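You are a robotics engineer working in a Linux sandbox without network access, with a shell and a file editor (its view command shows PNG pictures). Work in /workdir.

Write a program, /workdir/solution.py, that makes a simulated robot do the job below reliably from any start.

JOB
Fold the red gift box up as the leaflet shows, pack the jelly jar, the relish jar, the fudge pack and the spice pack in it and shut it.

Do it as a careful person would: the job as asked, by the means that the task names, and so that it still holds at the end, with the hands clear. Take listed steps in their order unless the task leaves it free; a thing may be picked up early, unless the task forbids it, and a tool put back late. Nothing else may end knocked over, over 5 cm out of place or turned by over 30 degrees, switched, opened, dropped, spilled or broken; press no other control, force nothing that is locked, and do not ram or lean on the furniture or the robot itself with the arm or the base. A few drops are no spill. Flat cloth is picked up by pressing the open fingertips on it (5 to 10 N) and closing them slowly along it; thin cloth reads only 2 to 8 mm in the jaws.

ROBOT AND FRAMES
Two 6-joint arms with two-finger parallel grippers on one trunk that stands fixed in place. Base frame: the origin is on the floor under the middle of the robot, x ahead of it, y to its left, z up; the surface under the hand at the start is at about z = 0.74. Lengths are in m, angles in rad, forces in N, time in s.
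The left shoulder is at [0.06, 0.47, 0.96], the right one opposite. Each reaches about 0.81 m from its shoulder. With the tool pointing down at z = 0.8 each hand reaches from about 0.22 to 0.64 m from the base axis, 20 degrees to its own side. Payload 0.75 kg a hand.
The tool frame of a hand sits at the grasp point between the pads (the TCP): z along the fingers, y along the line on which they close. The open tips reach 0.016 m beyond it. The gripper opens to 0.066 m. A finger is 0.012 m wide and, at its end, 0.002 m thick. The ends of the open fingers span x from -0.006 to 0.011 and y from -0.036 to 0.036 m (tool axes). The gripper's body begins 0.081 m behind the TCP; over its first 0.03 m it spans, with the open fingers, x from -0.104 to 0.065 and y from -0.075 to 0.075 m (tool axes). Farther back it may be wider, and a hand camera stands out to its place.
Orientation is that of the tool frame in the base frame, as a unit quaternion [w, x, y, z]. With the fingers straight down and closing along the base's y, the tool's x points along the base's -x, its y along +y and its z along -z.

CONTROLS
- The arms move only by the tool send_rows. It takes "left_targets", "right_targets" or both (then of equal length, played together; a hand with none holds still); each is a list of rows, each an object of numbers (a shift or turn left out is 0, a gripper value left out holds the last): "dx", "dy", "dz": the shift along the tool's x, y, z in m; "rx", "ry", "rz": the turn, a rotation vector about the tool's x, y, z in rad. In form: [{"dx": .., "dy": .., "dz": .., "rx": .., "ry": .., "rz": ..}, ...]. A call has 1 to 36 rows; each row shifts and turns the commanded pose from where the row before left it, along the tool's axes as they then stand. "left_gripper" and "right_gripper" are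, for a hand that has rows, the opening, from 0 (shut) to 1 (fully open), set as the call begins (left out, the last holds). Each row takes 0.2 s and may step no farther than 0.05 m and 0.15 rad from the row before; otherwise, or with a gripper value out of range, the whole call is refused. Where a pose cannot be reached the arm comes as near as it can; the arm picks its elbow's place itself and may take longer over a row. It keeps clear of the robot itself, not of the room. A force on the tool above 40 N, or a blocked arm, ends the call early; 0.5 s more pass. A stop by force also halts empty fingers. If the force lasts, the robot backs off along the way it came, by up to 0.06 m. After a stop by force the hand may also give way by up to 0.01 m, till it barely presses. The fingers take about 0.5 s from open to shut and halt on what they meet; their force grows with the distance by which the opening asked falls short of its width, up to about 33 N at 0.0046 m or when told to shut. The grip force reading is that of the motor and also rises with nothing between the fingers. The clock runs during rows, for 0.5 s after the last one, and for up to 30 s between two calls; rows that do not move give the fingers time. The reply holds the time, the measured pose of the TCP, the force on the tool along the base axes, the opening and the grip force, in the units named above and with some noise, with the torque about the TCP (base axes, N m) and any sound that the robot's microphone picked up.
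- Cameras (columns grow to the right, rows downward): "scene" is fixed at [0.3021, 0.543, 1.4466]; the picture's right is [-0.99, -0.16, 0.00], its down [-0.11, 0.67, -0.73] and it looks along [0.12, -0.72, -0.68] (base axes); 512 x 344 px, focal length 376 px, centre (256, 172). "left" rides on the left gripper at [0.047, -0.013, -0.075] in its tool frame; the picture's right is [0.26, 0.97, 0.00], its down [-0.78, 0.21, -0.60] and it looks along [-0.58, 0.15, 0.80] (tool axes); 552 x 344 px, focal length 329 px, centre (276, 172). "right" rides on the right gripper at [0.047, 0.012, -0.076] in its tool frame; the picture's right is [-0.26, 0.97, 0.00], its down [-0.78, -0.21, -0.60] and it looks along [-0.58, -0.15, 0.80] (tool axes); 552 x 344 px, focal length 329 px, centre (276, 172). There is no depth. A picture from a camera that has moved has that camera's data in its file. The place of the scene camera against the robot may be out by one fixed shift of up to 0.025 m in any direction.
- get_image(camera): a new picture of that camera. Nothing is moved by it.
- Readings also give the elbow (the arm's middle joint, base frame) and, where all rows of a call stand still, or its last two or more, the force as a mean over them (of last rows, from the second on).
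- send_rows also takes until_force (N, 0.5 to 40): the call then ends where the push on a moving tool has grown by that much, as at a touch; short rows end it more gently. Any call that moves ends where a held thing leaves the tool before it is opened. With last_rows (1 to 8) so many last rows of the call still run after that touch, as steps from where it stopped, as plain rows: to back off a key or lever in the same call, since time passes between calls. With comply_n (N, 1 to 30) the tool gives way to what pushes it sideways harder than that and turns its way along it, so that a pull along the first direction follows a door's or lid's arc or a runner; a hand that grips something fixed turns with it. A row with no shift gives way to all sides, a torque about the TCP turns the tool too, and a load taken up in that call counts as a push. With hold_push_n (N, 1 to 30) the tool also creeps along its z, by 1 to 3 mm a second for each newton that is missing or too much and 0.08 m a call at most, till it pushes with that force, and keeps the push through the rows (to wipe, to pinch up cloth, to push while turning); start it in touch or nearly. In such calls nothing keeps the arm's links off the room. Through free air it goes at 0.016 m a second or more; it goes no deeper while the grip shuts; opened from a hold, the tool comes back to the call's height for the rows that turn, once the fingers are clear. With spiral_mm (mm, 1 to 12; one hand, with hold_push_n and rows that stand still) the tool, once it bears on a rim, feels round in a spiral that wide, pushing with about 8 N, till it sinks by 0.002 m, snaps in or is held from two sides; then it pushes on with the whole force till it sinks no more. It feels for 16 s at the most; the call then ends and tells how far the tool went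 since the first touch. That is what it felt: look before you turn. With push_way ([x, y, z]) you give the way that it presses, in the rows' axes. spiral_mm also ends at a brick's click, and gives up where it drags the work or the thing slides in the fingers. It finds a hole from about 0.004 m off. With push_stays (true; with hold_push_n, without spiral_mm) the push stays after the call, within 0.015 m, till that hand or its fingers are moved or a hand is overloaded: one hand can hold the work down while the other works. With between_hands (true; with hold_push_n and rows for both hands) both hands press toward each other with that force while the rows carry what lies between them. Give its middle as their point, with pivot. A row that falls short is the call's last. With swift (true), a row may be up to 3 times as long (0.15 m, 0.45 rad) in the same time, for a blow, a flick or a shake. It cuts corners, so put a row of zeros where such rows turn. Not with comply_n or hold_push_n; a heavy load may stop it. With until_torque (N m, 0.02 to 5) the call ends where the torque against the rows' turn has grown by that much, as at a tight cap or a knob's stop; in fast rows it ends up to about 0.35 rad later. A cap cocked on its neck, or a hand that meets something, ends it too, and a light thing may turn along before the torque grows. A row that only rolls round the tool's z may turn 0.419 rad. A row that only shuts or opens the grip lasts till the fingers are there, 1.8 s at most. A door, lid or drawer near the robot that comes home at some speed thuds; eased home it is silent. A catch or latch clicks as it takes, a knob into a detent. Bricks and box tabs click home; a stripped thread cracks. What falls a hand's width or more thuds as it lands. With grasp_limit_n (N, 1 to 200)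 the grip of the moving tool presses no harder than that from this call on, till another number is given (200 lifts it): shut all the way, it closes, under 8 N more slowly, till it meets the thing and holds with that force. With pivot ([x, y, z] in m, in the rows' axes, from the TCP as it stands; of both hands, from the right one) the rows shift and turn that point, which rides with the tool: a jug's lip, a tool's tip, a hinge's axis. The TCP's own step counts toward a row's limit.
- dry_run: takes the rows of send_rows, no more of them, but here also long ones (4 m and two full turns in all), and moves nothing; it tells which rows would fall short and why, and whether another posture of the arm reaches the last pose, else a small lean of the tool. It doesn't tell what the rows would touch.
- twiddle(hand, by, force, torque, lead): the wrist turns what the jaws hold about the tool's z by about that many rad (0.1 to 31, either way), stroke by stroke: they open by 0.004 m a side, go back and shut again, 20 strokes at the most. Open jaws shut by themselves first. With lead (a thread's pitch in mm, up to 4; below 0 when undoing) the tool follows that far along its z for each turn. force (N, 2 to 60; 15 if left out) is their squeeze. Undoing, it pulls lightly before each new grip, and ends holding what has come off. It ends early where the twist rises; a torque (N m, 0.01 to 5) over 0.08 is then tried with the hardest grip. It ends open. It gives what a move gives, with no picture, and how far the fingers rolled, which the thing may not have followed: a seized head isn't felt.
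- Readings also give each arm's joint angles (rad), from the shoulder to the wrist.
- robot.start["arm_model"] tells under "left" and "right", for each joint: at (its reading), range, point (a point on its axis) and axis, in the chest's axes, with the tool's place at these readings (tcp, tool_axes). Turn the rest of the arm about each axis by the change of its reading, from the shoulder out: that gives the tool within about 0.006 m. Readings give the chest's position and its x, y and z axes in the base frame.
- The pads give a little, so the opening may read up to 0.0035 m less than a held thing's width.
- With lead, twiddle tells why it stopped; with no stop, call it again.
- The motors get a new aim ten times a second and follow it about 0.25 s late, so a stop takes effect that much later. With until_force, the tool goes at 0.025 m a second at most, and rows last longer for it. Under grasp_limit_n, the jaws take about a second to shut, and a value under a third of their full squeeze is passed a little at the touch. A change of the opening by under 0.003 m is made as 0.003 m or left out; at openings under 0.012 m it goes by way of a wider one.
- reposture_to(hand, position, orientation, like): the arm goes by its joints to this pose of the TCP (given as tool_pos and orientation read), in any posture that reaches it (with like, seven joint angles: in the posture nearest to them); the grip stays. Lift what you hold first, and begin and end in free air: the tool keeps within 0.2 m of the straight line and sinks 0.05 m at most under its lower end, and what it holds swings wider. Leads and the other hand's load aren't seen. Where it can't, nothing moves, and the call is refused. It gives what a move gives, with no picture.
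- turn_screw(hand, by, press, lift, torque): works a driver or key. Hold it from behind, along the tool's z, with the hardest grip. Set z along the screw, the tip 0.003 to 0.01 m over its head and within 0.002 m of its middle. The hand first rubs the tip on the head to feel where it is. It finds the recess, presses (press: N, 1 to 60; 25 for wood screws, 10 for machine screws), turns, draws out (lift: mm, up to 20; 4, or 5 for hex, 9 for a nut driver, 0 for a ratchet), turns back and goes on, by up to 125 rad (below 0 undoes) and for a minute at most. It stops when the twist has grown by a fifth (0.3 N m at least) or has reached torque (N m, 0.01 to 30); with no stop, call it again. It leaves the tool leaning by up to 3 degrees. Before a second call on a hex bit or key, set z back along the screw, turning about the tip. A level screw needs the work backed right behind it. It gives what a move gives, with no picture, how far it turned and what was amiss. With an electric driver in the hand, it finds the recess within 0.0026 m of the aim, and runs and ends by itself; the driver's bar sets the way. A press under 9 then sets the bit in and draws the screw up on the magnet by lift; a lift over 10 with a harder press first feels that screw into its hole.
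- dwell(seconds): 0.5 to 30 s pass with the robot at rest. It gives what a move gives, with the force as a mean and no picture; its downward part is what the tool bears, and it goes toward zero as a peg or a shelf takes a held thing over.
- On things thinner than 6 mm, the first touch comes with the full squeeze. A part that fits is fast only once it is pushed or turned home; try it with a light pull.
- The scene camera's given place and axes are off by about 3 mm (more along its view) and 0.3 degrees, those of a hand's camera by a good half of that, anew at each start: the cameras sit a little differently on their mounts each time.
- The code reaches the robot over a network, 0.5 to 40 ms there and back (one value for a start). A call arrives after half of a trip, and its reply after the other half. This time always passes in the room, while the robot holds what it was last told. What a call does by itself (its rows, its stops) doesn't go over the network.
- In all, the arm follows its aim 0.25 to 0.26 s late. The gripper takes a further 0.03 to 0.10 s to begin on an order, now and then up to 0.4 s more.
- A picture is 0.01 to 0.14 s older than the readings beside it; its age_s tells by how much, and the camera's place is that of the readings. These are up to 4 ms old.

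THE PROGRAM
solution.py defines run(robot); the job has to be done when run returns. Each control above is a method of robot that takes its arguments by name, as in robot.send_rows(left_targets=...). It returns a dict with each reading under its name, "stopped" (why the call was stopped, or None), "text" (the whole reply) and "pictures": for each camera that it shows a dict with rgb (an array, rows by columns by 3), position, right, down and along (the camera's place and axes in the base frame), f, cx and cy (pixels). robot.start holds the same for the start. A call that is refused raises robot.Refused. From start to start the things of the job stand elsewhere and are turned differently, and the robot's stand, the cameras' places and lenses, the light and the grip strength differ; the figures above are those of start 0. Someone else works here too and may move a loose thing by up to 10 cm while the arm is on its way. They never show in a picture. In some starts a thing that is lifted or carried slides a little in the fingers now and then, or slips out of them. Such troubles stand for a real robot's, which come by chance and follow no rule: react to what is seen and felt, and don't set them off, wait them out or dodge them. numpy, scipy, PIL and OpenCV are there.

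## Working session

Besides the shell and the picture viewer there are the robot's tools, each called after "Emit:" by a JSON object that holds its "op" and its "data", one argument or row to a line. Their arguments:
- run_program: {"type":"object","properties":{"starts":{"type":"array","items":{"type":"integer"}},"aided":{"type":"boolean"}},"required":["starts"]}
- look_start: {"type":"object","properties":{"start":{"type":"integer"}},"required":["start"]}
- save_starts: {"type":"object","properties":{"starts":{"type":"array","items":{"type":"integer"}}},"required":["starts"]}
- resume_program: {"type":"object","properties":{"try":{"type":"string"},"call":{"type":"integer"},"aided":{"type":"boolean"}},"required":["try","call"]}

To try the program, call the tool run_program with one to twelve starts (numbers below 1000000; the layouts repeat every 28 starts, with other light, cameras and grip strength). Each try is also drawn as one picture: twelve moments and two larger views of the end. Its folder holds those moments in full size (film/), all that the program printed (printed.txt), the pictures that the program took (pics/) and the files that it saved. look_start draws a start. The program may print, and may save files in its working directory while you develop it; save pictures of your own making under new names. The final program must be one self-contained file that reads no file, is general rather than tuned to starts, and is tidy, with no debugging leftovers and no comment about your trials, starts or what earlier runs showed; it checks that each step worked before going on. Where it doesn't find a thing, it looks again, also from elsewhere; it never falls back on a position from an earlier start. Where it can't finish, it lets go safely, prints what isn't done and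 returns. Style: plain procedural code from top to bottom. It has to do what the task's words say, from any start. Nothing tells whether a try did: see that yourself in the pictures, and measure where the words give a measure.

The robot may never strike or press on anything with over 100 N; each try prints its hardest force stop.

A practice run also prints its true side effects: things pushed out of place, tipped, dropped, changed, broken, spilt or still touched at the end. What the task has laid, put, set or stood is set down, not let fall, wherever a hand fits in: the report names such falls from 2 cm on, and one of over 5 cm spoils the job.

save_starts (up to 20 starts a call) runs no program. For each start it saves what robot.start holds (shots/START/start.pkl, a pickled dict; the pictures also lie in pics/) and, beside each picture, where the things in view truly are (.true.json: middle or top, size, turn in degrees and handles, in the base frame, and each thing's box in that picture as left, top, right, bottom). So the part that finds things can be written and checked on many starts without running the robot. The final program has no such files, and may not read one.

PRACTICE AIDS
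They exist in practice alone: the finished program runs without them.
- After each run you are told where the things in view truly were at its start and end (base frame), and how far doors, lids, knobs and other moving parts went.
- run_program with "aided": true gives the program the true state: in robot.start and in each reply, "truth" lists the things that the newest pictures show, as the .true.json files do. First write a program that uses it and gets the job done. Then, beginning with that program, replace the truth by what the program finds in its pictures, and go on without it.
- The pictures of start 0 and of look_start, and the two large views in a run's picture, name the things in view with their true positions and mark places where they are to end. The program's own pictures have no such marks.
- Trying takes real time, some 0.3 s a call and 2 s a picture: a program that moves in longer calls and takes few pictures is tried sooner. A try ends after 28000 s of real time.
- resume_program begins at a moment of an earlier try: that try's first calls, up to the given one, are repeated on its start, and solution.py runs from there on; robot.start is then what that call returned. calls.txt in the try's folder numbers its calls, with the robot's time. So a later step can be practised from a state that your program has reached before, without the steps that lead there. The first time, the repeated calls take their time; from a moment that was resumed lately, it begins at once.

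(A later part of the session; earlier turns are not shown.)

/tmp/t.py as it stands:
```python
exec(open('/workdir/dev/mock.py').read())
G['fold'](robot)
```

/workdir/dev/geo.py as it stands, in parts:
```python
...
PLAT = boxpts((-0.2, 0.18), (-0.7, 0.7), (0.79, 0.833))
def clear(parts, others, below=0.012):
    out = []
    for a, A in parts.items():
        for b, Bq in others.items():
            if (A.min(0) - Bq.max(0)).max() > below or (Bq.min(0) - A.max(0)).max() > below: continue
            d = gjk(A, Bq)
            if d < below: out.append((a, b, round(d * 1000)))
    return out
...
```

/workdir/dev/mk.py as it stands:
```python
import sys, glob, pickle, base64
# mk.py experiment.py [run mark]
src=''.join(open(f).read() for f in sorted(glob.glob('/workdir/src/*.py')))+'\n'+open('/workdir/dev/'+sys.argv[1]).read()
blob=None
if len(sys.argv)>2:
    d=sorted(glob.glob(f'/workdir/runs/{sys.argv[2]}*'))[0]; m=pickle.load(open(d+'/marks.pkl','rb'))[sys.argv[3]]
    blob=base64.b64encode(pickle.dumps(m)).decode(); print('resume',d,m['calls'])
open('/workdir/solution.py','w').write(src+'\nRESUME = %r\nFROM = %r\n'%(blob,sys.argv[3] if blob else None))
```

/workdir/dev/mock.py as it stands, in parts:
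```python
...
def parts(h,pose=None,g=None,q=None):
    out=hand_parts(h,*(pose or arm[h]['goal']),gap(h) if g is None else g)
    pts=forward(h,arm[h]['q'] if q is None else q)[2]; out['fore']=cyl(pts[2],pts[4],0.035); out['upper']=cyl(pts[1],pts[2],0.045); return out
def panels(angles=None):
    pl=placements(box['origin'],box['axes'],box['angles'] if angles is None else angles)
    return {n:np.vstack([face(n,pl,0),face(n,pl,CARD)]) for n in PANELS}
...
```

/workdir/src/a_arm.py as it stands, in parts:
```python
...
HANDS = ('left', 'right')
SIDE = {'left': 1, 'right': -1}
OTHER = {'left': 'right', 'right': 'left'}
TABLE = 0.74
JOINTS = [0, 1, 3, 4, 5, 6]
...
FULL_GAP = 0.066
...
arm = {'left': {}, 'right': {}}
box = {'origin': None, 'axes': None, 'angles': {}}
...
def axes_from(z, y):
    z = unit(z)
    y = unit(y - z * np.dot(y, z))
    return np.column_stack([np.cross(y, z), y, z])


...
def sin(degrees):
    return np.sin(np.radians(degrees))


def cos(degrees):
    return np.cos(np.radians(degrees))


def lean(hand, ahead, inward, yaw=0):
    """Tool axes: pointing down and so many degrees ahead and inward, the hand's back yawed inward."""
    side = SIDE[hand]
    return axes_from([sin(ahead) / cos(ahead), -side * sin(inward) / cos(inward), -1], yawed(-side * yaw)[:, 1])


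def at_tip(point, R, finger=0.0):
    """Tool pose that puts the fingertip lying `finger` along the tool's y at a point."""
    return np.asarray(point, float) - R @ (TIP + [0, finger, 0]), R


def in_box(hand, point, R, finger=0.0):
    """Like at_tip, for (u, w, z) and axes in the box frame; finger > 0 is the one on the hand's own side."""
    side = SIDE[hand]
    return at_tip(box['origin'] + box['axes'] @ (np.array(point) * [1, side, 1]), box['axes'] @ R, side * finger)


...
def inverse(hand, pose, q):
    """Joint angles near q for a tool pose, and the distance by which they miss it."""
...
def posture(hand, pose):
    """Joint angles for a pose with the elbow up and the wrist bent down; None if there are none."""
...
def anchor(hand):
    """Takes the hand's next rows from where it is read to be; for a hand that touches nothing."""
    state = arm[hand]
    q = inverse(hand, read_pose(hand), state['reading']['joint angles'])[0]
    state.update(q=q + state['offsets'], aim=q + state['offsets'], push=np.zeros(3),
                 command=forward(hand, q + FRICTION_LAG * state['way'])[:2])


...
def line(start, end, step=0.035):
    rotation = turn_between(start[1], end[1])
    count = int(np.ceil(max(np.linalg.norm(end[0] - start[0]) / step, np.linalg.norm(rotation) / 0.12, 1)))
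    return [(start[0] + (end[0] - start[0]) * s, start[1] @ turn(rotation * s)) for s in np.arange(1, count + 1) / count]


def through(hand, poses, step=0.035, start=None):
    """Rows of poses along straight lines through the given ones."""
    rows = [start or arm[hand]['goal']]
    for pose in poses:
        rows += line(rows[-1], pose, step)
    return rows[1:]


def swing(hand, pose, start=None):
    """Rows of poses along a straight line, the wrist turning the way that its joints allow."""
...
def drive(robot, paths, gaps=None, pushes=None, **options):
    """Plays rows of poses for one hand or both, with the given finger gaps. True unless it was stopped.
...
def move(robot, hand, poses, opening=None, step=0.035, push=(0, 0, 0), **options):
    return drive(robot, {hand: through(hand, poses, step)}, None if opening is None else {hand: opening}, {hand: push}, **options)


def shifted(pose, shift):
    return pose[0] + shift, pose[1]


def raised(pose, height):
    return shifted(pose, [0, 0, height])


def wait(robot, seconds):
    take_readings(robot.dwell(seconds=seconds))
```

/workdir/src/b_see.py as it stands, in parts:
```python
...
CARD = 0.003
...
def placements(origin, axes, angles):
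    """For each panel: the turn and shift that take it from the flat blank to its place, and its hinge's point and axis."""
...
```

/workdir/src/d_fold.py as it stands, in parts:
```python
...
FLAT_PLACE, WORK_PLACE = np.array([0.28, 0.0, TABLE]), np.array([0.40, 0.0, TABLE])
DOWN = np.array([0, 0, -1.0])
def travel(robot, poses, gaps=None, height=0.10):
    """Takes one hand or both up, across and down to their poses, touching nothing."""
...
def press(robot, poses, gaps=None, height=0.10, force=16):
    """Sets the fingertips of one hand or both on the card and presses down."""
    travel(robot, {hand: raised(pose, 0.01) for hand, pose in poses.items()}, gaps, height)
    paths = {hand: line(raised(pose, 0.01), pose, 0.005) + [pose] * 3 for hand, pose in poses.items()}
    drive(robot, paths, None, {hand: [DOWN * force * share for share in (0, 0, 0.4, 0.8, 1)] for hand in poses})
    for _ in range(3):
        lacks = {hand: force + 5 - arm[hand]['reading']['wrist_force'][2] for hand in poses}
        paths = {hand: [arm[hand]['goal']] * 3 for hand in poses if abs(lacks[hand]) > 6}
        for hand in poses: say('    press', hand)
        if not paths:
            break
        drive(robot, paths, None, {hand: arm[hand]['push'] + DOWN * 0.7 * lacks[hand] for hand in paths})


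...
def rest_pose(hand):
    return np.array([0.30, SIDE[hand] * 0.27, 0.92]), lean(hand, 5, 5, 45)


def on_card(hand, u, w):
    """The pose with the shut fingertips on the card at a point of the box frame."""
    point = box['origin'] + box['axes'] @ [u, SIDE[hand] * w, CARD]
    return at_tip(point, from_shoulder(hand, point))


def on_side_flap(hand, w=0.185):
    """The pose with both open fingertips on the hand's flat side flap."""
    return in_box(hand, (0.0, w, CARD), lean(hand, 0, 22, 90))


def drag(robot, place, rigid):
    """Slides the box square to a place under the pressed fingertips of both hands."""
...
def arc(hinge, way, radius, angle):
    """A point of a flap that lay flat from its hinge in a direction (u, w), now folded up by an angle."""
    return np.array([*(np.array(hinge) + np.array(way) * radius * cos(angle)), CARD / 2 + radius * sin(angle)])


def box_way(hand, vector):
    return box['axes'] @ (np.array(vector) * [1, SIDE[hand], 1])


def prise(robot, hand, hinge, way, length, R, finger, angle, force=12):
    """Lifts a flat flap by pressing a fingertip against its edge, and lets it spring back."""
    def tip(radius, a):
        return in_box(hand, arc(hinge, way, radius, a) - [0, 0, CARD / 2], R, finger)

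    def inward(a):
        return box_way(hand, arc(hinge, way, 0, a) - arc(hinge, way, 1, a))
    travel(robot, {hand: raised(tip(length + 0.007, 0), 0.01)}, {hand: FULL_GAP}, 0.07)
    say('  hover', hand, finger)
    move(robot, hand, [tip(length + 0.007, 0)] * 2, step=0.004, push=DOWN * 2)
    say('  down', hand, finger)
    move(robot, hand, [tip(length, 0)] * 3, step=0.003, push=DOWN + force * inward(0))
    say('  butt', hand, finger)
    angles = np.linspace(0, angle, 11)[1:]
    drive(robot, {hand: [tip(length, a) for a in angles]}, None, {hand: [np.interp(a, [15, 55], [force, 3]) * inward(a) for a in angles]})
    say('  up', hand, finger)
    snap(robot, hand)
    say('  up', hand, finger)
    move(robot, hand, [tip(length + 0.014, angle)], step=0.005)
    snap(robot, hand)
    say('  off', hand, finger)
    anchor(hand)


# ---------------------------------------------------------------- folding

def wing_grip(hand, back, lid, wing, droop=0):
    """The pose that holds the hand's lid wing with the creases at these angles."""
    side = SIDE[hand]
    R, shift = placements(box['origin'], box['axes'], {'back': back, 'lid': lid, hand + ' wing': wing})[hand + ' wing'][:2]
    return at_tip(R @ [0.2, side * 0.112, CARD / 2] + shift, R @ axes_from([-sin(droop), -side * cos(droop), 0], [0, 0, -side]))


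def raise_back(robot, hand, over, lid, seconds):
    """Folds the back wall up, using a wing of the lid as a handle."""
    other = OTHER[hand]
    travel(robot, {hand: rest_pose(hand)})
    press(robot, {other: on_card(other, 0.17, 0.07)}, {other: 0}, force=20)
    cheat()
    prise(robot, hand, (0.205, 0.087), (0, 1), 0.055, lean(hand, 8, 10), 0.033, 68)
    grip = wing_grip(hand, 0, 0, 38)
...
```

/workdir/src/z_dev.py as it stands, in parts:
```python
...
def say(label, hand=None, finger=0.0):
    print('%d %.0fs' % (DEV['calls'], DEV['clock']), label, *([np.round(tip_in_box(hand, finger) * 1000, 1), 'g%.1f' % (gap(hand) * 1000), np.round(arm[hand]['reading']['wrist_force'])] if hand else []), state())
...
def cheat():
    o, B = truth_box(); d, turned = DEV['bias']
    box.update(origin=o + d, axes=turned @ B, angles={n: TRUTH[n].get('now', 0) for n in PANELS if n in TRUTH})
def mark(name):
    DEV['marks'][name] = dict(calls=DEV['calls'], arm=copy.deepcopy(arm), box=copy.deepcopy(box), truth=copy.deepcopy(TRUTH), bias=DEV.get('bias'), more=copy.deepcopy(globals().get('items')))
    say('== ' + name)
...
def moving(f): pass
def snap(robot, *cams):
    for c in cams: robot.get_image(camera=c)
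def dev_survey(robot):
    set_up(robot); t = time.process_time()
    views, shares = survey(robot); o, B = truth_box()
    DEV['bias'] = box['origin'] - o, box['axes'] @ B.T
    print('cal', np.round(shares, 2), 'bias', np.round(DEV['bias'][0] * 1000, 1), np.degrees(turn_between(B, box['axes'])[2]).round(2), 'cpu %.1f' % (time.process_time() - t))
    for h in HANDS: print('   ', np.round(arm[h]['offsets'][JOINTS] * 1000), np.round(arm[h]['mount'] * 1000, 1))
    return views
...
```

View /workdir/v/a.png

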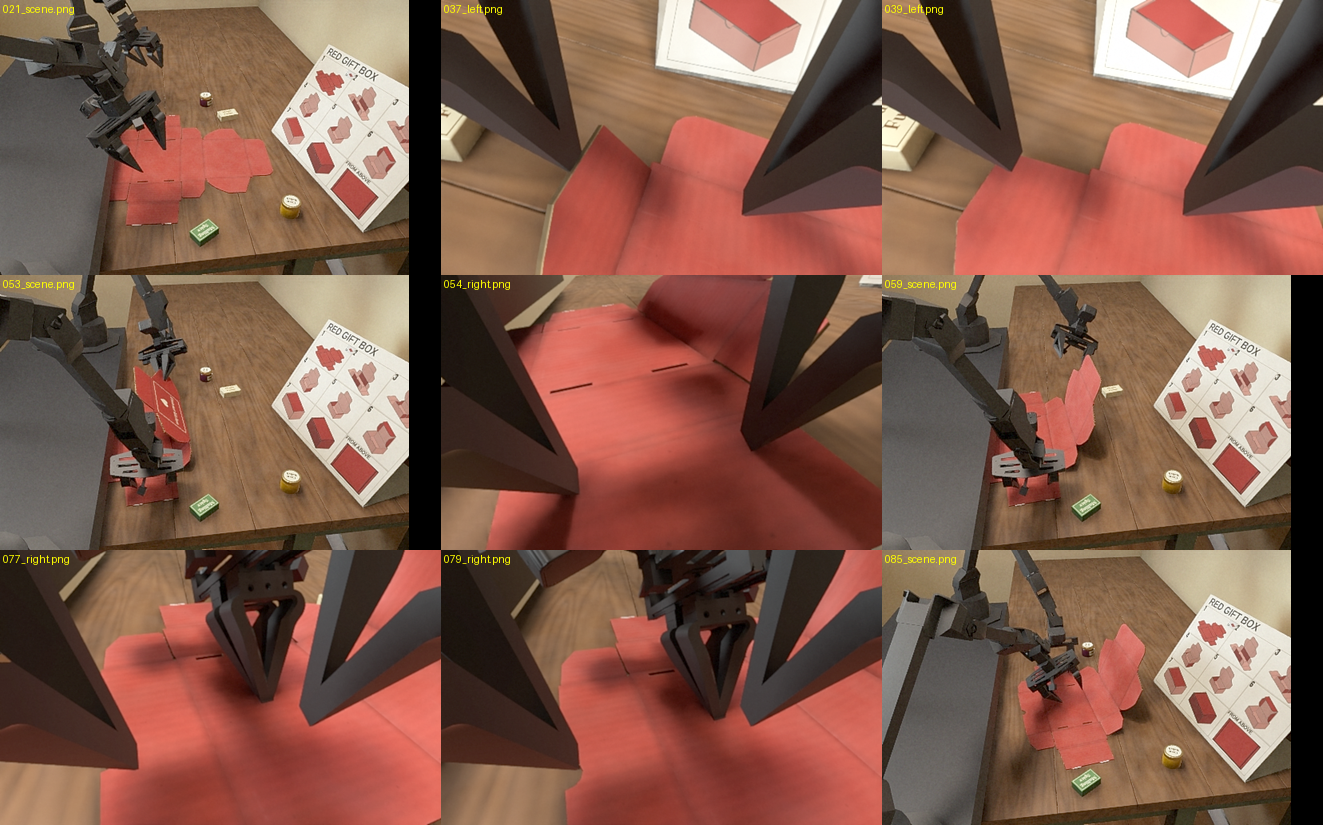

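```bash
cd /workdir; cat > /tmp/t2.py <<'E'
exec(open('/workdir/dev/mock.py').read())
def ear_grip(hand, wall, angle, ear, droop, d=0.040, inset=0.022):
    side, along = SIDE[hand], (1 if wall=='back' else -1)
    R, shift = placements(box['origin'], box['axes'], {wall: angle, f'{hand} {wall} ear': ear})[f'{hand} {wall} ear'][:2]
    return at_tip(R @ [along*(0.064+d), side * (0.095+inset), CARD / 2] + shift, R @ axes_from([-along*sin(droop), -side * cos(droop), 0], [0, 0, -side*along]))
def check(hand,wall,stages,droop,xs):
    q=None; out=[]
    for (a,e),x in zip(stages,xs):
        box['origin']=np.array([x,0,TABLE])
        pose=ear_grip(hand,wall,a,e,droop)
        if q is None:
            q=posture(hand,pose)
            if q is None: print('no posture'); return
        q,miss=inverse(hand,pose,q); P=parts(hand,pose,0.003,q)
        low=min((v[:,2].min()-TABLE,k) for k,v in P.items() if k[:2] not in('f+','f-'))
        pn=panels({wall:a,f'{hand} {wall} ear':e,**({'back':88} if wall=='front' else {})}); pn.pop(f'{hand} {wall} ear')
        print(a,e,'miss %.0f'%(miss*1000),q[JOINTS].round(2),'low %.0f %s'%(low[0]*1000,low[1]),clear(P,{**pn,'plat':PLAT},0.008))
st=[(0,45),(15,42),(30,38),(50,30),(70,20),(90,5),(110,-10),(125,-20),(140,-30),(150,-35)]
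for droop in (15,30):
    print('droop',droop); check('left','back',st,droop,[0.28]*10)
print('moving'); check('left','back',st,25,[.28,.28,.29,.31,.34,.37,.39,.39,.39,.39])
print('front'); check('right','front',st,25,[.39]*10)
E
python3 /tmp/t2.py
```

```text
droop 15
0 45 miss 0 [ 0.51  0.76  1.7   1.12  0.93 -0.43] low 18 rail []
15 42 miss 0 [ 0.54  0.65  1.9   1.36  0.74 -0.82] low 31 rail []
30 38 miss 0 [ 0.57  0.58  2.06  1.76  0.66 -1.38] low 30 rail []
50 30 miss 0 [ 0.6   0.59  2.22  2.22  0.81 -2.13] low 25 rail []
70 20 miss 0 [ 0.58  0.68  2.27  2.32  1.07 -2.64] low 19 cam []
90 5 miss 0 [ 0.51  0.76  2.21  2.12  1.21 -2.99] low 5 cam [('cam', 'left inner', 2)]
110 -10 miss 45 [ 0.48  0.75  2.14  1.89  1.17 -3.02] low 3 cam [('cam', 'left inner', 0)]
125 -20 miss 81 [ 0.5   0.69  2.13  1.78  1.06 -3.02] low 14 rail []
140 -30 miss 114 [ 0.56  0.61  2.15  1.73  0.89 -3.02] low 19 rail []
150 -35 miss 148 [ 0.62  0.56  2.19  1.79  0.76 -3.02] low 23 rail []
droop 30
0 45 miss 0 [ 0.48  0.92  1.41  0.95  1.26 -0.27] low 6 rail []
15 42 miss 0 [ 0.51  0.76  1.64  1.02  1.02 -0.52] low 29 rail []
30 38 miss 0 [ 0.54  0.64  1.84  1.19  0.81 -0.87] low 40 rail []
50 30 miss 0 [ 0.57  0.56  2.06  1.61  0.67 -1.57] low 43 rail []
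70 20 miss 0 [ 0.59  0.55  2.19  1.99  0.74 -2.29] low 46 cam []
90 5 miss 0 [ 0.57  0.59  2.22  2.02  0.87 -2.79] low 33 cam []
110 -10 miss 29 [ 0.57  0.58  2.21  1.95  0.86 -3.02] low 29 cam []
125 -20 miss 85 [ 0.62  0.54  2.23  1.97  0.76 -3.02] low 33 rail []
140 -30 miss 148 [ 0.69  0.49  2.27  2.07  0.62 -3.02] low 34 rail []
150 -35 miss 213 [ 0.77  0.47  2.31  2.3   0.54 -3.02] low 34 rail []
moving
0 45 miss 0 [ 0.49  0.86  1.52  0.99  1.15 -0.31] low 10 rail []
15 42 miss 0 [ 0.52  0.72  1.73  1.11  0.92 -0.6 ] low 32 rail []
30 38 miss 0 [ 0.54  0.63  1.89  1.32  0.75 -0.99] low 37 rail []
50 30 miss 0 [ 0.53  0.6   2.01  1.71  0.7  -1.68] low 37 rail []
70 20 miss 0 [ 0.49  0.66  2.02  1.92  0.81 -2.25] low 37 cam []
90 5 miss 0 [ 0.42  0.75  1.9   1.8   0.95 -2.61] low 23 cam []
110 -10 miss 0 [ 0.4   0.78  1.79  1.62  0.97 -2.87] low 20 cam []
125 -20 miss 16 [ 0.43  0.74  1.81  1.56  0.89 -3.02] low 27 rail []
140 -30 miss 61 [ 0.48  0.68  1.85  1.52  0.75 -3.02] low 29 rail []
150 -35 miss 105 [ 0.53  0.64  1.92  1.6   0.63 -3.02] low 31 rail []
front
no posture
```

```bash
cd /workdir; cat > /tmp/t2.py <<'E'
exec(open('/workdir/dev/mock.py').read())
def ear_grip(hand, wall, angle, ear, droop, flip, d=0.045, inset=0.022):
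    side, along = SIDE[hand], (1 if wall=='back' else -1)
    R, shift = placements(box['origin'], box['axes'], {wall: angle, f'{hand} {wall} ear': ear})[f'{hand} {wall} ear'][:2]
    return at_tip(R @ [along*(0.064+d), side * (0.095+inset), CARD / 2] + shift, R @ axes_from([-along*sin(droop), -side * cos(droop), 0], [0, 0, -side*along*flip]))
def check(hand,wall,stages,droop,xs,flip,q0):
    q=np.array(q0,float); out=[]
    for (a,e),x in zip(stages,xs):
        box['origin']=np.array([x,0,TABLE])
        pose=ear_grip(hand,wall,a,e,droop,flip)
        q,miss=inverse(hand,pose,q); P=parts(hand,pose,0.003,q)
        low=min((v[:,2].min()-TABLE,k) for k,v in P.items() if k[:2] not in('f+','f-'))
        pn=panels({wall:a,f'{hand} {wall} ear':e,**({'back':88} if wall=='front' else {})}); pn.pop(f'{hand} {wall} ear')
        print(a,e,'miss %.0f'%(miss*1000),q[JOINTS].round(2),'low %.0f %s'%(low[0]*1000,low[1]),clear(P,{**pn,'plat':PLAT},0.008))
st=[(0,55),(15,50),(30,45),(50,35),(70,20),(90,5),(110,-10),(125,-20),(140,-30),(150,-35)]
for droop in (40,):
    print('droop',droop); check('left','back',st,droop,[0.28]*10,-1,[.5,.9,0,1.4,.9,1.2,2.8])
st=[(0,45),(15,42),(30,38),(50,30),(70,20),(90,5),(110,-10),(125,-20),(140,-30),(150,-35)]
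print('flipped wrist'); check('left','back',st,25,[.28,.28,.29,.31,.33,.35,.36,.36,.36,.36],1,[.5,.9,0,1.4,-2,-1.1,2.8])
E
python3 /tmp/t2.py
```

```text
droop 40
0 55 miss 26 [0.52 1.02 1.14 0.78 1.5  3.02] low 18 rail []
15 50 miss 0 [0.54 0.82 1.44 0.79 1.21 2.92] low 40 rail []
30 45 miss 0 [0.57 0.66 1.69 0.86 0.93 2.66] low 61 rail []
50 35 miss 0 [0.61 0.53 1.96 1.17 0.65 2.07] low 62 rail []
70 20 miss 0 [0.6  0.5  2.12 1.62 0.62 1.22] low 44 block [('cam', 'left wing', 6)]
90 5 miss 0 [0.61 0.51 2.19 1.85 0.66 0.56] low 33 block [('cam', 'left wing', 4)]
110 -10 miss 0 [0.64 0.49 2.23 1.95 0.63 0.06] low 33 block [('cam', 'left wing', 7)]
125 -20 miss 0 [ 0.7   0.46  2.27  2.1   0.55 -0.34] low 45 rail []
140 -30 miss 0 [ 0.79  0.43  2.31  2.41  0.45 -0.85] low 43 rail []
150 -35 miss 0 [ 0.88  0.43  2.35  2.81  0.45 -1.32] low 41 rail []
flipped wrist
0 45 miss 0 [ 0.48  0.87  1.49 -2.15 -1.16  2.84] low 10 rail []
15 42 miss 0 [ 0.51  0.72  1.71 -2.05 -0.93  2.55] low 33 rail []
30 38 miss 0 [ 0.53  0.63  1.87 -1.84 -0.76  2.17] low 40 rail []
50 30 miss 0 [ 0.53  0.6   2.   -1.45 -0.7   1.49] low 41 rail []
70 20 miss 0 [ 0.5   0.63  2.06 -1.2  -0.81  0.87] low 41 cam []
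90 5 miss 0 [ 0.44  0.7   1.98 -1.29 -0.95  0.48] low 28 cam []
110 -10 miss 0 [ 0.43  0.71  1.92 -1.44 -0.96  0.18] low 25 cam []
125 -20 miss 0 [ 0.46  0.67  1.94 -1.5  -0.88 -0.05] low 31 rail []
140 -30 miss 0 [ 0.52  0.61  1.98 -1.51 -0.73 -0.29] low 32 rail []
150 -35 miss 0 [ 0.58  0.58  2.04 -1.4  -0.61 -0.53] low 33 rail []
```

```bash
cd /workdir; python3 - <<'E'
s=open('src/d_fold.py').read()
a=s.index("def prise(")
s=s[:a]+'''def prise(robot, hand, hinge, way, length, R, finger, angle, force=12):
    """Lifts a flat flap by pressing a fingertip against its edge. The fingertip ends under the flap."""
    def tip(radius, a):
        return in_box(hand, arc(hinge, way, radius, a) - [0, 0, CARD / 2], R, finger)

    def inward(a):
        return box_way(hand, arc(hinge, way, 0, a) - arc(hinge, way, 1, a))
    travel(robot, {hand: raised(tip(length + 0.007, 0), 0.012)}, {hand: FULL_GAP}, 0.07)
    say('  hover', hand, finger)
    move(robot, hand, [tip(length + 0.007, 0)] * 2, step=0.004, push=DOWN * 4)
    say('  down', hand, finger)
    move(robot, hand, [tip(length, 0)] * 3, step=0.003, push=DOWN * 3 + force * inward(0))
    say('  butt', hand, finger)
    angles = np.arange(angle, 3, -6.5)[::-1]
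    drive(robot, {hand: [tip(length - np.interp(a, [50, 85], [0, 0.008]), a) for a in angles]}, None,
          {hand: [np.interp(a, [15, 50, 70], [force, 4, 0]) * inward(a) for a in angles]})
    snap(robot, hand)
    say('  up', hand, finger)


# ---------------------------------------------------------------- folding

def ear_grip(hand, wall, ear, inset=0.022, ahead=0.0):
    """The pose that holds the hand's back ear with the creases at these angles and the box so far ahead."""
    side, name = SIDE[hand], hand + ' back ear'
    R, shift = placements(box['origin'] + [ahead, 0, 0], box['axes'], {'back': wall, name: ear})[name][:2]
    return at_tip(R @ [0.105, side * (0.095 + inset), CARD / 2] + shift, R @ axes_from([-sin(33), -side * cos(33), 0], [0, 0, side]))


def raise_back(robot, hand, over, seconds):
    """Folds the back wall up, using its ear as a handle."""
    other = OTHER[hand]
    press(robot, {other: on_card(other, 0.04, 0.05)}, {other: 0}, force=20)
    cheat()
    prise(robot, hand, (0.09, 0.095), (0, 1), 0.0595, lean(hand, 4, 10), 0.033, 100)
    move(robot, hand, [in_box(hand, arc((0.09, 0.095), (0, 1), r, a), lean(hand, 4, 10), 0.033) for r, a in ((0.06, 70), (0.085, 55))])
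    before = ear_grip(hand, 0, 48, 0.075)
    drive(robot, {hand: swing(hand, raised(before, 0.03)) + line(raised(before, 0.03), before, 0.015)}, {hand: 0.034})
    anchor(hand)
    snap(robot, hand)
    cheat()
    say('  before', hand)
    move(robot, hand, [ear_grip(hand, 0, 48, 0.035)], step=0.012)
    move(robot, hand, [ear_grip(hand, 0, 48, 0.03), ear_grip(hand, 0, 48)], 0.016, step=0.005)
    say('  at ear', hand)
    move(robot, hand, [arm[hand]['goal']] * 3, 0)
    say('  pinched', hand)
    travel(robot, {other: rest_pose(other)})
    walls, ears, aheads = [0, 30, 60, 90, 120, 150], [48, 43, 28, 6, -16, -33], [0, 0, 0.01, 0.04, 0.08, 0.08]
    for a, b in ((0, 30), (30, 60), (60, 90), (90, 120), (120, over)):
        moving(lambda s: {'back': a + (b - a) * s})
        move(robot, hand, [raised(ear_grip(hand, t, np.interp(t, walls, ears), ahead=np.interp(t, walls, aheads)), 0.002) for t in np.linspace(a, b, 6)[1:]])
        say('  fold %s' % b, hand)
    snap(robot, 'scene')
    box['origin'] = box['origin'] + [0.08, 0, 0]
    wait(robot, seconds)
    say('  held', hand)
    moving(lambda s: {'back': over + (88 - over) * s})
    move(robot, hand, [raised(ear_grip(hand, t, np.interp(t, walls, ears)), 0.002) for t in np.linspace(over, 88, 10)[1:]])
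    box['angles'] = {'back': 88}
    say('  return', hand)
    mark('upright')
    grip = arm[hand]['goal']
    move(robot, hand, [grip, grip, shifted(grip, -0.06 * grip[1][:, 2])], 0.04)
    say('  let go', hand)


def raise_front(robot, hand, over, seconds):
    other = OTHER[hand]
    press(robot, {other: in_box(other, (-0.02, 0.015, CARD), lean(other, 3, 30, 175))}, {other: 0}, height=0.13, force=20)
    cheat()
    hinge, way, R = (-0.064, 0.045), (-1, 0), lean(hand, 8, 8, 90)
    prise(robot, hand, hinge, way, 0.065, R, -0.033, 65)
    box['angles']['front'] = 60
    press(robot, {other: on_side_flap(other)}, {other: FULL_GAP}, height=0.13)
    cheat()
    poses = []
    for a in np.arange(over, 64, -7)[::-1]:
        s = np.clip((a - 65) / 75, 0, 1)
        poses.append(in_box(hand, arc((-0.064, 0.045 - 0.045 * s), way, np.interp(a, [65, 90], [0.06, 0.053]), a), lean(hand, 8 + 22 * s, 8 - 5 * s, 90), -0.033))
    moving(lambda s: dict(box['angles'], front=65 + (over - 65) * s))
    move(robot, hand, poses)
    say('  over', hand, -0.033)
    snap(robot, 'scene', other)
    wait(robot, seconds)
    box['angles']['front'] = 88
    move(robot, hand, poses[::-2] + [raised(poses[0], 0.05)])
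    say('  let go', hand)
'''
s=s.replace("        for hand in poses: say('    press', hand)\n","")
open('src/d_fold.py','w').write(s)
E
cat > dev/e10.py <<'E'
def experiment(robot):
    dev_survey(robot); snap(robot, 'scene'); mark('survey')
    fold(robot)
def fold(robot):
    over, secs = {0: (140, 30), 1: (150, 15)}[int(box['origin'][0] < 0.298)]
    press(robot, {h: on_card(h, 0.11, 0.095) for h in HANDS}, dict.fromkeys(HANDS, 0), force=14); cheat(); drag(robot, FLAT_PLACE, False); cheat(); mark('dragged')
    raise_back(robot, 'left', over, secs); snap(robot, 'scene'); mark('back')
    cheat(); press(robot, {h: on_side_flap(h) for h in HANDS}, dict.fromkeys(HANDS, FULL_GAP), force=14); cheat(); drag(robot, WORK_PLACE, True); cheat(); mark('work')
    raise_front(robot, 'right', over, secs); snap(robot, 'scene'); mark('front')
E
python3 dev/mk.py e10.py; python3 /tmp/t.py
```

```text
6s     dragged
6s     dragged
7s dragged
   ? 9 rows hands rail/block 8@7
   ? 6 rows hands rail/block 5@2
   ? 12 rows hands f-/block 12@0; hands rail/block 2@0
14s   hover
16s   down
17s   butt
   ? 15 rows hands rail/block 0@8; hands f-/block 0@10; hands cam/block 10@14; hands wrist/block 12@14
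21s   up
   ? 2 rows hands f-/block 0@0; hands rail/block 0@0
28s   before
30s   at ear
32s   pinched
36s   fold 30
37s   fold 60
40s   fold 90
   ? 10 rows left block/table 8@1
42s   fold 120
45s   fold 150
60s   held
   ? 18 rows left block/table 8@13
64s   return
64s upright
65s   let go
65s back
   ? 4 rows left block/left wing 2@3; right block/right wing 2@3
75s     dragged
75s     dragged
   ? 5 rows left block/left wing 2@0; right block/right wing 2@0
77s work
   ? 9 rows hands rail/f- 14@6; hands block/block 4@7
86s   hover
   ? 5 rows hands block/block 0@2
87s   down
   ? 5 rows hands block/block 0@0
89s   butt
   ? 10 rows hands block/block 1@0; hands rail/f- 14@3
91s   up
   ? 23 rows hands rail/block 0@1; hands block/block 0@1; hands wrist/block 0@1; hands f+/f- 10@3; hands f+/block 0@2; hands f+/rail 13@3
101s   over
118s   let go
118s front
```

```bash
cd /workdir; python3 - <<'E'
s=open('src/d_fold.py').read()
s=s.replace("on_card(other, 0.04, 0.05)","on_card(other, 0.085, 0.085)")
s=s.replace("""    move(robot, hand, [tip(length, 0)] * 3, step=0.003, push=DOWN * 3 + force * inward(0))
""","""    holder, weight = OTHER[hand], arm[OTHER[hand]]['push']
    drive(robot, {hand: through(hand, [tip(length, 0)] * 3, 0.003), holder: [arm[holder]['goal']]}, None,
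          {hand: DOWN * 3 + force * inward(0), holder: weight - 0.6 * force * inward(0)})
""")
s=s.replace("""    drive(robot, {hand: [tip(length - np.interp(a, [50, 85], [0, 0.008]), a) for a in angles]}, None,
          {hand: [np.interp(a, [15, 50, 70], [force, 4, 0]) * inward(a) for a in angles]})
""","""    pushes = [np.interp(a, [15, 50, 70], [force, 4, 0]) * inward(a) for a in angles]
    drive(robot, {hand: [tip(length - np.interp(a, [50, 85], [0, 0.008]), a) for a in angles], holder: [arm[holder]['goal']]}, None,
          {hand: pushes, holder: [weight - 0.6 * push * [1, 1, 0] for push in pushes]})
""")
s=s.replace("force=12):\n    \"\"\"Lifts","force=10):\n    \"\"\"Lifts")
s=s.replace("lean(hand, 8, 8, 90)","lean(hand, 8, 8, -90)").replace("R, -0.033, 65)","R, 0.033, 65)").replace("8 - 5 * s, 90), -0.033))","8 - 5 * s, -90), 0.033))").replace("hand, -0.033)","hand, 0.033)")
s=s.replace("(-0.02, 0.015, CARD), lean(other, 3, 30, 175)","(-0.015, 0.025, CARD), lean(other, 3, 30, 175)")
s=s.replace("hinge, way, R = (-0.064, 0.045)","hinge, way, R = (-0.064, 0.035)").replace("0.045 - 0.045 * s","0.035 - 0.02 * s")
open('src/d_fold.py','w').write(s)
E
python3 dev/mk.py e10.py; python3 /tmp/t.py
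```

```text
6s     dragged
6s     dragged
7s dragged
14s   hover
15s   down
17s   butt
   ? 15 rows hands rail/block 0@14; hands f-/block 9@14
20s   up
28s   before
30s   at ear
31s   pinched
35s   fold 30
37s   fold 60
39s   fold 90
   ? 10 rows left block/table 8@1
42s   fold 120
44s   fold 150
59s   held
   ? 18 rows left block/table 8@13
63s   return
63s upright
65s   let go
65s back
   ? 4 rows left block/left wing 2@3; right block/right wing 2@3
75s     dragged
75s     dragged
   ? 5 rows left block/left wing 2@0; right block/right wing 2@0
76s work
   ? 31 rows right block/right wing 2@10
90s   hover
91s   down
93s   butt
   ? 10 rows hands rail/cam 9@8
95s   up
   ? 23 rows hands rail/cam 0@0; hands f+/cam 0@1
   ? unreachable right [ 0.3953 -0.0216  0.808 ] 0.0011 [ 1.0712  0.7362  0.      1.3956 -0.5906  0.7973  3.0243]
105s   over
122s   let go
122s front
```

```bash
cd /workdir; python3 - <<'E'
s=open('src/d_fold.py').read()
s=s.replace("on_card(other, 0.085, 0.085)","in_box(other, (0.085, 0.085, CARD), lean(other, 10, 20))")
s=s.replace("8 - 5 * s, -90), 0.033))","8 - 5 * s, -90 + 12 * s), 0.033))")
s=s.replace("""    box['angles']['front'] = 60
""","""    box['angles']['front'] = 60
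    move(robot, other, [raised(arm[other]['goal'], 0.015), shifted(arm[other]['goal'], [0, SIDE[other] * 0.1, 0.04])])
""")
open('src/d_fold.py','w').write(s)
E
python3 dev/mk.py e10.py; python3 /tmp/t.py | grep -A1 '?'
```

```text
   ? 10 rows left block/table 8@1
43s   fold 120
--
   ? 18 rows left block/table 8@13
65s   return
--
   ? 4 rows left block/left wing 2@3; right block/right wing 2@3
76s     dragged
--
   ? 5 rows left block/left wing 2@0; right block/right wing 2@0
78s work
   ? 31 rows right block/right wing 2@10
91s   hover
--
   ? 10 rows hands rail/cam 9@8
97s   up
   ? unreachable left [0.3805 0.0993 0.7885] 0.0021 [ 0.7156  0.561   0.      1.8385  0.8291  0.4894 -3.0243]
   ? 4 rows hands rail/cam 1@0
108s   over
```

Emit:
{"op": "run_program", "data": {
  "starts": [26,3],
  "aided": true
}}

```text
start 26: the program ran to its end; ended at 145 s after 67 calls; force stops 1, the hardest at 40 N; side effects: gift box left inner is still touched; picture: runs/018_start26/film.png
truly, at the start (base frame, m): red gift box middle [0.29, 0.01, 0.741], turned -94.0 degrees; jelly jar middle [0.463, 0.303, 0.76], turned 85.0 degrees; red gift box inside top [0.294, 0.01, 0.743], turned -94.0 degrees; relish jar middle [0.591, -0.229, 0.76], turned 155.0 degrees; fudge pack middle [0.525, 0.207, 0.75], turned 11.0 degrees; spice pack middle [0.387, -0.268, 0.75], turned -146.0 degrees; red gift box right back ear middle [0.376, -0.12, 0.741], turned to 0.0 degrees (shut 90.0, open 0.0); red gift box right wall top middle [0.277, -0.156, 0.741], turned to 0.0 degrees (shut 90.0, open 0.0); red gift box right inner wall middle [0.275, -0.191, 0.741], turned to 0.0 degrees (shut 90.0, open 0.0); red gift box right outer wall middle [0.28, -0.12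, 0.741], turned to 0.0 degrees (shut 90.0, open 0.0); red gift box right lid wing middle [0.474, -0.115, 0.741], turned to 0.0 degrees (shut 90.0, open 0.0); red gift box left outer wall middle [0.3, 0.141, 0.741], turned to 0.0 degrees (shut 90.0, open 0.0); red gift box left wall top middle [0.303, 0.177, 0.741], turned to 0.0 degrees (shut 90.0, open 0.0); red gift box left inner wall middle [0.305, 0.212, 0.741], turned to 0.0 degrees (shut 90.0, open 0.0); red gift box left back ear middle [0.394, 0.127, 0.741], turned to 0.0 degrees (shut 90.0, open 0.0); red gift box back wall middle [0.386, 0.003, 0.741], turned to -0.0 degrees (shut 90.0, open 0.0)
truly, at the end (base frame, m): red gift box middle [0.389, 0.002, 0.742], turned -91.0 degrees; red gift box inside top [0.393, 0.002, 0.743], turned -91.0 degrees; relish jar middle [0.591, -0.229, 0.76], turned 155.0 degrees; spice pack middle [0.387, -0.268, 0.75], turned -146.0 degrees; red gift box left inner wall middle [0.391, 0.204, 0.741], turned to 0.5 degrees (shut 90.0, open 0.0); red gift box left wall top middle [0.391, 0.169, 0.741], turned to -0.4 degrees (shut 90.0, open 0.0); red gift box left outer wall middle [0.39, 0.133, 0.741], turned to -0.0 degrees (shut 90.0, open 0.0); red gift box left back ear middle [0.457, 0.125, 0.773], turned to 5.9 degrees (shut 90.0, open 0.0); red gift box left front ear middle [0.295, 0.127, 0.742], turned to 0.8 degrees (shut 90.0, open 0.0); red gift box front wall middle [0.292, 0.003, 0.742], turned to 0.1 degrees (shut 90.0, open 0.0); red gift box right front ear middle [0.292, -0.12, 0.742], turned to 0.4 degrees (shut 90.0, open 0.0); red gift box lid middle [0.477, 0.001, 0.867], turned to -0.1 degrees (shut 90.0, open 0.0); red gift box left lid wing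 middle [0.479, 0.112, 0.868], turned to 0.1 degrees (shut 90.0, open 0.0); red gift box right outer wall middle [0.387, -0.129, 0.742], turned to 0.0 degrees (shut 90.0, open 0.0); red gift box right lid wing middle [0.476, -0.11, 0.868], turned to 0.1 degrees (shut 90.0, open 0.0); red gift box back wall middle [0.459, 0.001, 0.774], turned to 78.8 degrees (shut 90.0, open 0.0)
truly, parts that move: red gift box right back ear turns from 90 (shut) to 0 (open) degrees: 0 at the start, -1.2 to 0.1 on the way, -1.1 at the end; red gift box right wall top turns from 90 (shut) to 0 (open) degrees: 0 at the start, -0.4 to 0 on the way, -0.1 at the end; red gift box right inner wall turns from 90 (shut) to 0 (open) degrees: 0 at the start, -0.1 to 0.5 on the way, 0.1 at the end; red gift box right outer wall turns from 90 (shut) to 0 (open) degrees: 0 at the start, 0 to 0.1 on the way, 0 at the end; red gift box right lid wing turns from 90 (shut) to 0 (open) degrees: 0 at the start, 0 to 0.1 on the way, 0.1 at the end; red gift box left outer wall turns from 90 (shut) to 0 (open) degrees: 0 at the start, 0 to 2.3 on the way, -0 at the end; red gift box left wall top turns from 90 (shut) to 0 (open) degrees: 0 at the start, -0.4 to 2 on the way, -0.4 at the end; red gift box left inner wall turns from 90 (shut) to 0 (open) degrees: 0 at the start, 0 to 1.5 on the way, 0.5 at the end
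  4.4] g0.0 [7. 8. 5.]  | 281 2 742 y-1 t0
23 24s == dragged  | 281 1 742 y-1 t0
26 32s   hover [ 90.3 160.4  13.2] g66.1 [ 0. -0.  5.]  | 281 1 742 y-1 t0
27 33s   down [ 87.9 164.1   0.2] g66.1 [ 0.  1. 13.]  | 281 1 742 y-1 t0
28 35s   butt [ 86.9 153.8   0. ] g66.1 [-9. 21. 10.]  | 281 1 742 y-1 t0
30 38s   up [90.6 79.2 58.3] g65.5 [-6.  6.  8.] lbe=105 | 283 2 742 y-2 t0
33 46s   before [100.8 145.8  58.2] g34.0 [-10.   6.   5.] lbe=51 | 283 2 742 y-2 t0
35 48s   at ear [104.6 109.7  17.2] g16.0 [-10.   7.   6.] lbe=51 | 283 2 742 y-2 t0
36 50s   pinched [105.1 108.8  16.6] g2.0 [-6.  6.  5.] lbe=48 | 283 2 742 y-2 t0
38 54s   fold 30 [ 90.7 111.5  35.8] g2.0 [10. -5. -6.] back=27 lbe=43 | 282 2 743 y-1 t1
39 56s   fold 60 [ 83.1 113.3  43.2] g2.0 [ 8. -4. -8.] back=56 lbe=27 | 290 1 743 y-2 t1
40 58s   fold 90 [100.1 116.8  44.1] g2.0 [-8.  3.  7.] back=87 lbe=7 | 319 2 743 y-3 t1
41 61s   fold 120 [125.6 116.1  42.7] g2.0 [-4.  1.  0.] back=118 lbe=-11 | 351 5 743 y-7 t1
42 64s   fold 150 [116.4 115.5  38.1] g2.3 [ 8. -4. -4.] front=2 back=141 lbe=-30 | 356 3 744 y-5 t2
44 79s   held [ 34.2 112.3  38. ] g2.0 [ 3. -4. -3.] front=2 back=143 lbe=-30 | 352 4 744 y-7 t2
45 83s   return [ 62.8 116.8  43.4] g2.0 [ 2.  0. -8.] back=90 lbe=12 lo=2 lt=2 | 356 5 756 y-7 t6
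45 83s == upright back=90 lbe=12 lo=2 lt=2 | 356 5 756 y-7 t6
46 85s   let go [ 57.9 166.7  75.7] g40.0 [  8.  -4. -10.] back=83 lbe=6 | 356 5 741 y-7 t0
47 85s == back back=83 lbe=6 | 356 5 741 y-7 t0
   ! call 50 ['stopped in row 3 (right hand): the force on the tool passed its limit at 40 N (the readings are from after the stop); the commanded pose is now the measured one']
50 96s     dragged [  5.3 185.2   4.4] g65.7 [ 9. -5. -1.] back=83? lbe=6 | 367 4 741 y-5 t0
50 96s     dragged [ 14.8 185.3   5.8] g66.1 [10.  4. -1.] back=83? lbe=6 | 367 4 741 y-5 t0
51 97s == work back=83? lbe=6 | 390 0 741 y-1 t0
54 110s   hover [-142.7   36.3    8.7] g66.1 [2. 2. 5.] back=79 lbe=6 | 390 0 741 y-1 t0
55 112s   down [-135.8   37.8   -0.2] g66.1 [-1. -2. 12.] back=79 lbe=6 | 390 0 741 y-1 t0
56 114s   butt [-127.4   36.7    0.1] g66.1 [-16. -12.   9.] back=79 lbe=6 | 390 0 741 y-1 t0
58 116s   up [-88.6  37.5  55.1] g66.1 [ -7. -10.   2.] back=79 lbe=6 | 390 0 741 y-1 t0
62 128s   over [-18.9  14.2  29.4] g66.1 [ -6. -10.   4.] back=79 lbe=6 | 389 2 742 y-1 t0
66 145s   let go [-56.4  35.3 108.3] g66.1 [ 1.  1. -7.] back=79 lbe=6 | 389 2 742 y-1 t0
67 145s == front back=79 lbe=6 | 389 2 742 y-1 t0

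start 3: the program ran to its end; ended at 172 s after 67 calls; force stops 0; side effects: gift box left inner is still touched; picture: runs/018_start3/film.png
truly, at the start (base frame, m): red gift box middle [0.305, -0.045, 0.741], turned -96.0 degrees; jelly jar middle [0.422, 0.243, 0.76], turned 3.0 degrees; red gift box inside top [0.309, -0.046, 0.743], turned -96.0 degrees; relish jar middle [0.455, -0.271, 0.76], turned 12.0 degrees; fudge pack middle [0.574, 0.194, 0.75], turned 5.0 degrees; spice pack middle [0.546, -0.253, 0.75], turned -39.0 degrees; red gift box right outer wall middle [0.291, -0.176, 0.741], turned to 0.0 degrees (shut 90.0, open 0.0); red gift box right back ear middle [0.386, -0.179, 0.741], turned to 0.0 degrees (shut 90.0, open 0.0); red gift box right wall top middle [0.287, -0.211, 0.741], turned to 0.0 degrees (shut 90.0, open 0.0); red gift box back wall middle [0.401, -0.056, 0.741], turned to -0.0 degrees (shut 90.0, open 0.0); red gift box right inner wall middle [0.283, -0.246, 0.741], turned to 0.0 degrees (shut 90.0, open 0.0); red gift box left wall top middle [0.323, 0.121, 0.741], turned to 0.0 degrees (shut 90.0, open 0.0); red gift box left inner wall middle [0.327, 0.156, 0.741], turned to 0.0 degrees (shut 90.0, open 0.0); red gift box left outer wall middle [0.319, 0.085, 0.741], turned to 0.0 degrees (shut 90.0, open 0.0); red gift box right front ear middle [0.197, -0.158, 0.741], turned to -0.0 degrees (shut 90.0, open 0.0); red gift box front wall middle [0.209, -0.035, 0.741], turned to 0.0 degrees (shut 90.0, open 0.0)
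truly, at the end (base frame, m): red gift box middle [0.4, 0.001, 0.742], turned -89.0 degrees; jelly jar middle [0.468, 0.239, 0.762], turned -151.0 degrees; red gift box inside top [0.404, 0.001, 0.743], turned -89.0 degrees; relish jar middle [0.455, -0.271, 0.76], turned 12.0 degrees; spice pack middle [0.546, -0.253, 0.75], turned -39.0 degrees; red gift box left wall top middle [0.397, 0.168, 0.741], turned to -0.5 degrees (shut 90.0, open 0.0); red gift box left inner wall middle [0.396, 0.203, 0.741], turned to 0.6 degrees (shut 90.0, open 0.0); red gift box left outer wall middle [0.398, 0.132, 0.741], turned to -0.0 degrees (shut 90.0, open 0.0); red gift box left back ear middle [0.467, 0.126, 0.772], turned to 5.7 degrees (shut 90.0, open 0.0); red gift box front wall middle [0.304, -0.001, 0.742], turned to 0.0 degrees (shut 90.0, open 0.0); red gift box right front ear middle [0.308, -0.125, 0.742], turned to 0.5 degrees (shut 90.0, open 0.0); red gift box lid middle [0.498, 0.003, 0.865], turned to 0.1 degrees (shut 90.0, open 0.0); red gift box left lid wing middle [0.496, 0.114, 0.866], turned to 0.2 degrees (shut 90.0, open 0.0); red gift box right outer wall middle [0.403, -0.13, 0.742], turned to 0.0 degrees (shut 90.0, open 0.0); red gift box back wall middle [0.473, 0.002, 0.773], turned to 74.7 degrees (shut 90.0, open 0.0); red gift box right lid wing middle [0.5, -0.109, 0.866], turned to 0.9 degrees (shut 90.0, open 0.0)
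truly, parts that move: red gift box right outer wall turns from 90 (shut) to 0 (open) degrees: 0 at the start, 0 to 0.9 on the way, 0 at the end; red gift box right back ear turns from 90 (shut) to 0 (open) degrees: 0 at the start, -1.3 to 1.2 on the way, -1.2 at the end; red gift box right wall top turns from 90 (shut) to 0 (open) degrees: 0 at the start, -0.3 to 0 on the way, -0.1 at the end; red gift box back wall turns from 90 (shut) to 0 (open) degrees: -0 at the start, -0.3 to 136 on the way, 74.7 at the end; red gift box right inner wall turns from 90 (shut) to 0 (open) degrees: 0 at the start, -0.1 to 0.3 on the way, 0.1 at the end; red gift box left wall top turns from 90 (shut) to 0 (open) degrees: 0 at the start, -0.5 to 2.4 on the way, -0.5 at the end; red gift box left inner wall turns from 90 (shut) to 0 (open) degrees: 0 at the start, 0 to 1.1 on the way, 0.6 at the end; red gift box left outer wall turns from 90 (shut) to 0 (open) degrees: 0 at the start, -0.7 to 2.3 on the way, -0 at the end
] [ 1.   0.7  0.1 -0.9  0.1 -0.1]
19 14s == survey  | 305 -45 741 y-6 t0
22 22s     dragged [ 67.2 152.5   3. ] g0.0 [  8. -10.   4.]  | 287 -7 741 y1 t0
22 22s     dragged [97.4 43.6  3. ] g0.0 [ -3. -14.  20.]  | 287 -7 741 y1 t0
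23 24s == dragged  | 286 -5 742 y1 t0
26 32s   hover [ 91.5 159.   14.4] g65.5 [ 0. -0.  4.]  | 286 -5 742 y1 t0
27 33s   down [ 88.2 164.3  -0.2] g65.9 [-1.  0. 12.]  | 286 -5 742 y1 t0
28 35s   butt [ 87.  155.2  -0.2] g66.1 [-8. 19. 11.]  | 286 -5 742 y1 t0
30 38s   up [90.6 81.2 59.1] g65.2 [-6.  7.  9.] lbe=104 | 287 -4 742 y0 t0
33 46s   before [ 99.5 145.9  57.2] g33.7 [-9.  4.  3.] lbe=50 | 287 -4 742 y0 t0
35 48s   at ear [108.5 105.   25.6] g15.7 [-7.  4. 12.] lbe=58 | 287 -4 742 y0 t0
36 50s   pinched [112.1 111.3  19.5] g2.0 [-2.  4.  5.] lbe=48 | 289 -3 742 y-1 t0
38 54s   fold 30 [ 92.3 111.2  36.4] g2.0 [11. -6. -6.] back=27 lbe=43 | 284 -6 742 y0 t0
39 56s   fold 60 [ 86.6 113.3  44.4] g2.0 [ 8. -5. -6.] back=57 lbe=29 | 293 -6 742 y-1 t0
40 58s   fold 90 [100.7 114.8  47.3] g2.0 [-7.  2.  7.] back=86 lbe=13 | 313 -1 742 y-7 t0
41 61s   fold 120 [128.5 114.4  42.7] g2.0 [-5.  5.  0.] back=117 lbe=-8 | 351 -1 742 y-9 t0
42 62s   fold 140 [119.8 113.9  39.3] g2.0 [ 8. -3. -7.] back=136 lbe=-23 | 356 -4 742 y-6 t1
44 93s   held [ 39.6 113.9  41.3] g2.0 [ 3. -1. -2.] back=135 lbe=-23 | 356 -4 743 y-6 t1
45 96s   return [ 66.8 117.9  46.4] g1.8 [ 3.  1. -6.] back=89 lbe=6 lo=2 lt=2 | 374 -11 755 y1 t6
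45 96s == upright back=89 lbe=6 lo=2 lt=2 | 374 -11 755 y1 t6
46 98s   let go [ 57.6 166.2  77.5] g39.8 [  9.  -3. -10.] back=77 lbe=6 | 374 -11 741 y1 t0
47 98s == back back=77 lbe=6 | 374 -11 741 y1 t0
50 108s     dragged [ 25.3 194.    3.7] g65.5 [-13.   3.  19.] back=77? lbe=6 | 399 -2 742 y1 t0
50 108s     dragged [ 25.1 175.1   4.4] g65.7 [-13.  -9.  21.] back=77? lbe=6 | 399 -2 742 y1 t0
51 110s == work back=77? lbe=6 | 401 -1 742 y1 t0
54 123s   hover [-134.5   37.8   11.9] g66.1 [0. 0. 4.] back=75 lbe=6 | 401 -1 741 y1 t0
55 124s   down [-137.7   36.7   -0.9] g66.1 [-2. -4. 12.] back=75 lbe=6 | 401 -1 741 y1 t0
56 126s   butt [-127.3   37.2   -0.4] g66.1 [-15. -11.   7.] back=75 lbe=6 | 401 -1 741 y1 t0
58 129s   up [-89.5  36.3  54.2] g66.1 [ -8. -12.   1.] back=75 lbe=6 | 402 -2 741 y1 t0
62 139s   over [-25.2  13.5  34.3] g66.1 [-4. -8.  4.] back=75 lbe=6 | 400 1 742 y1 t0
66 172s   let go [-52.1  33.9 110. ] g66.1 [ 3.  5. -7.] back=75 lbe=6 | 400 1 742 y1 t0
67 172s == front back=75 lbe=6 | 400 1 742 y1 t0
```

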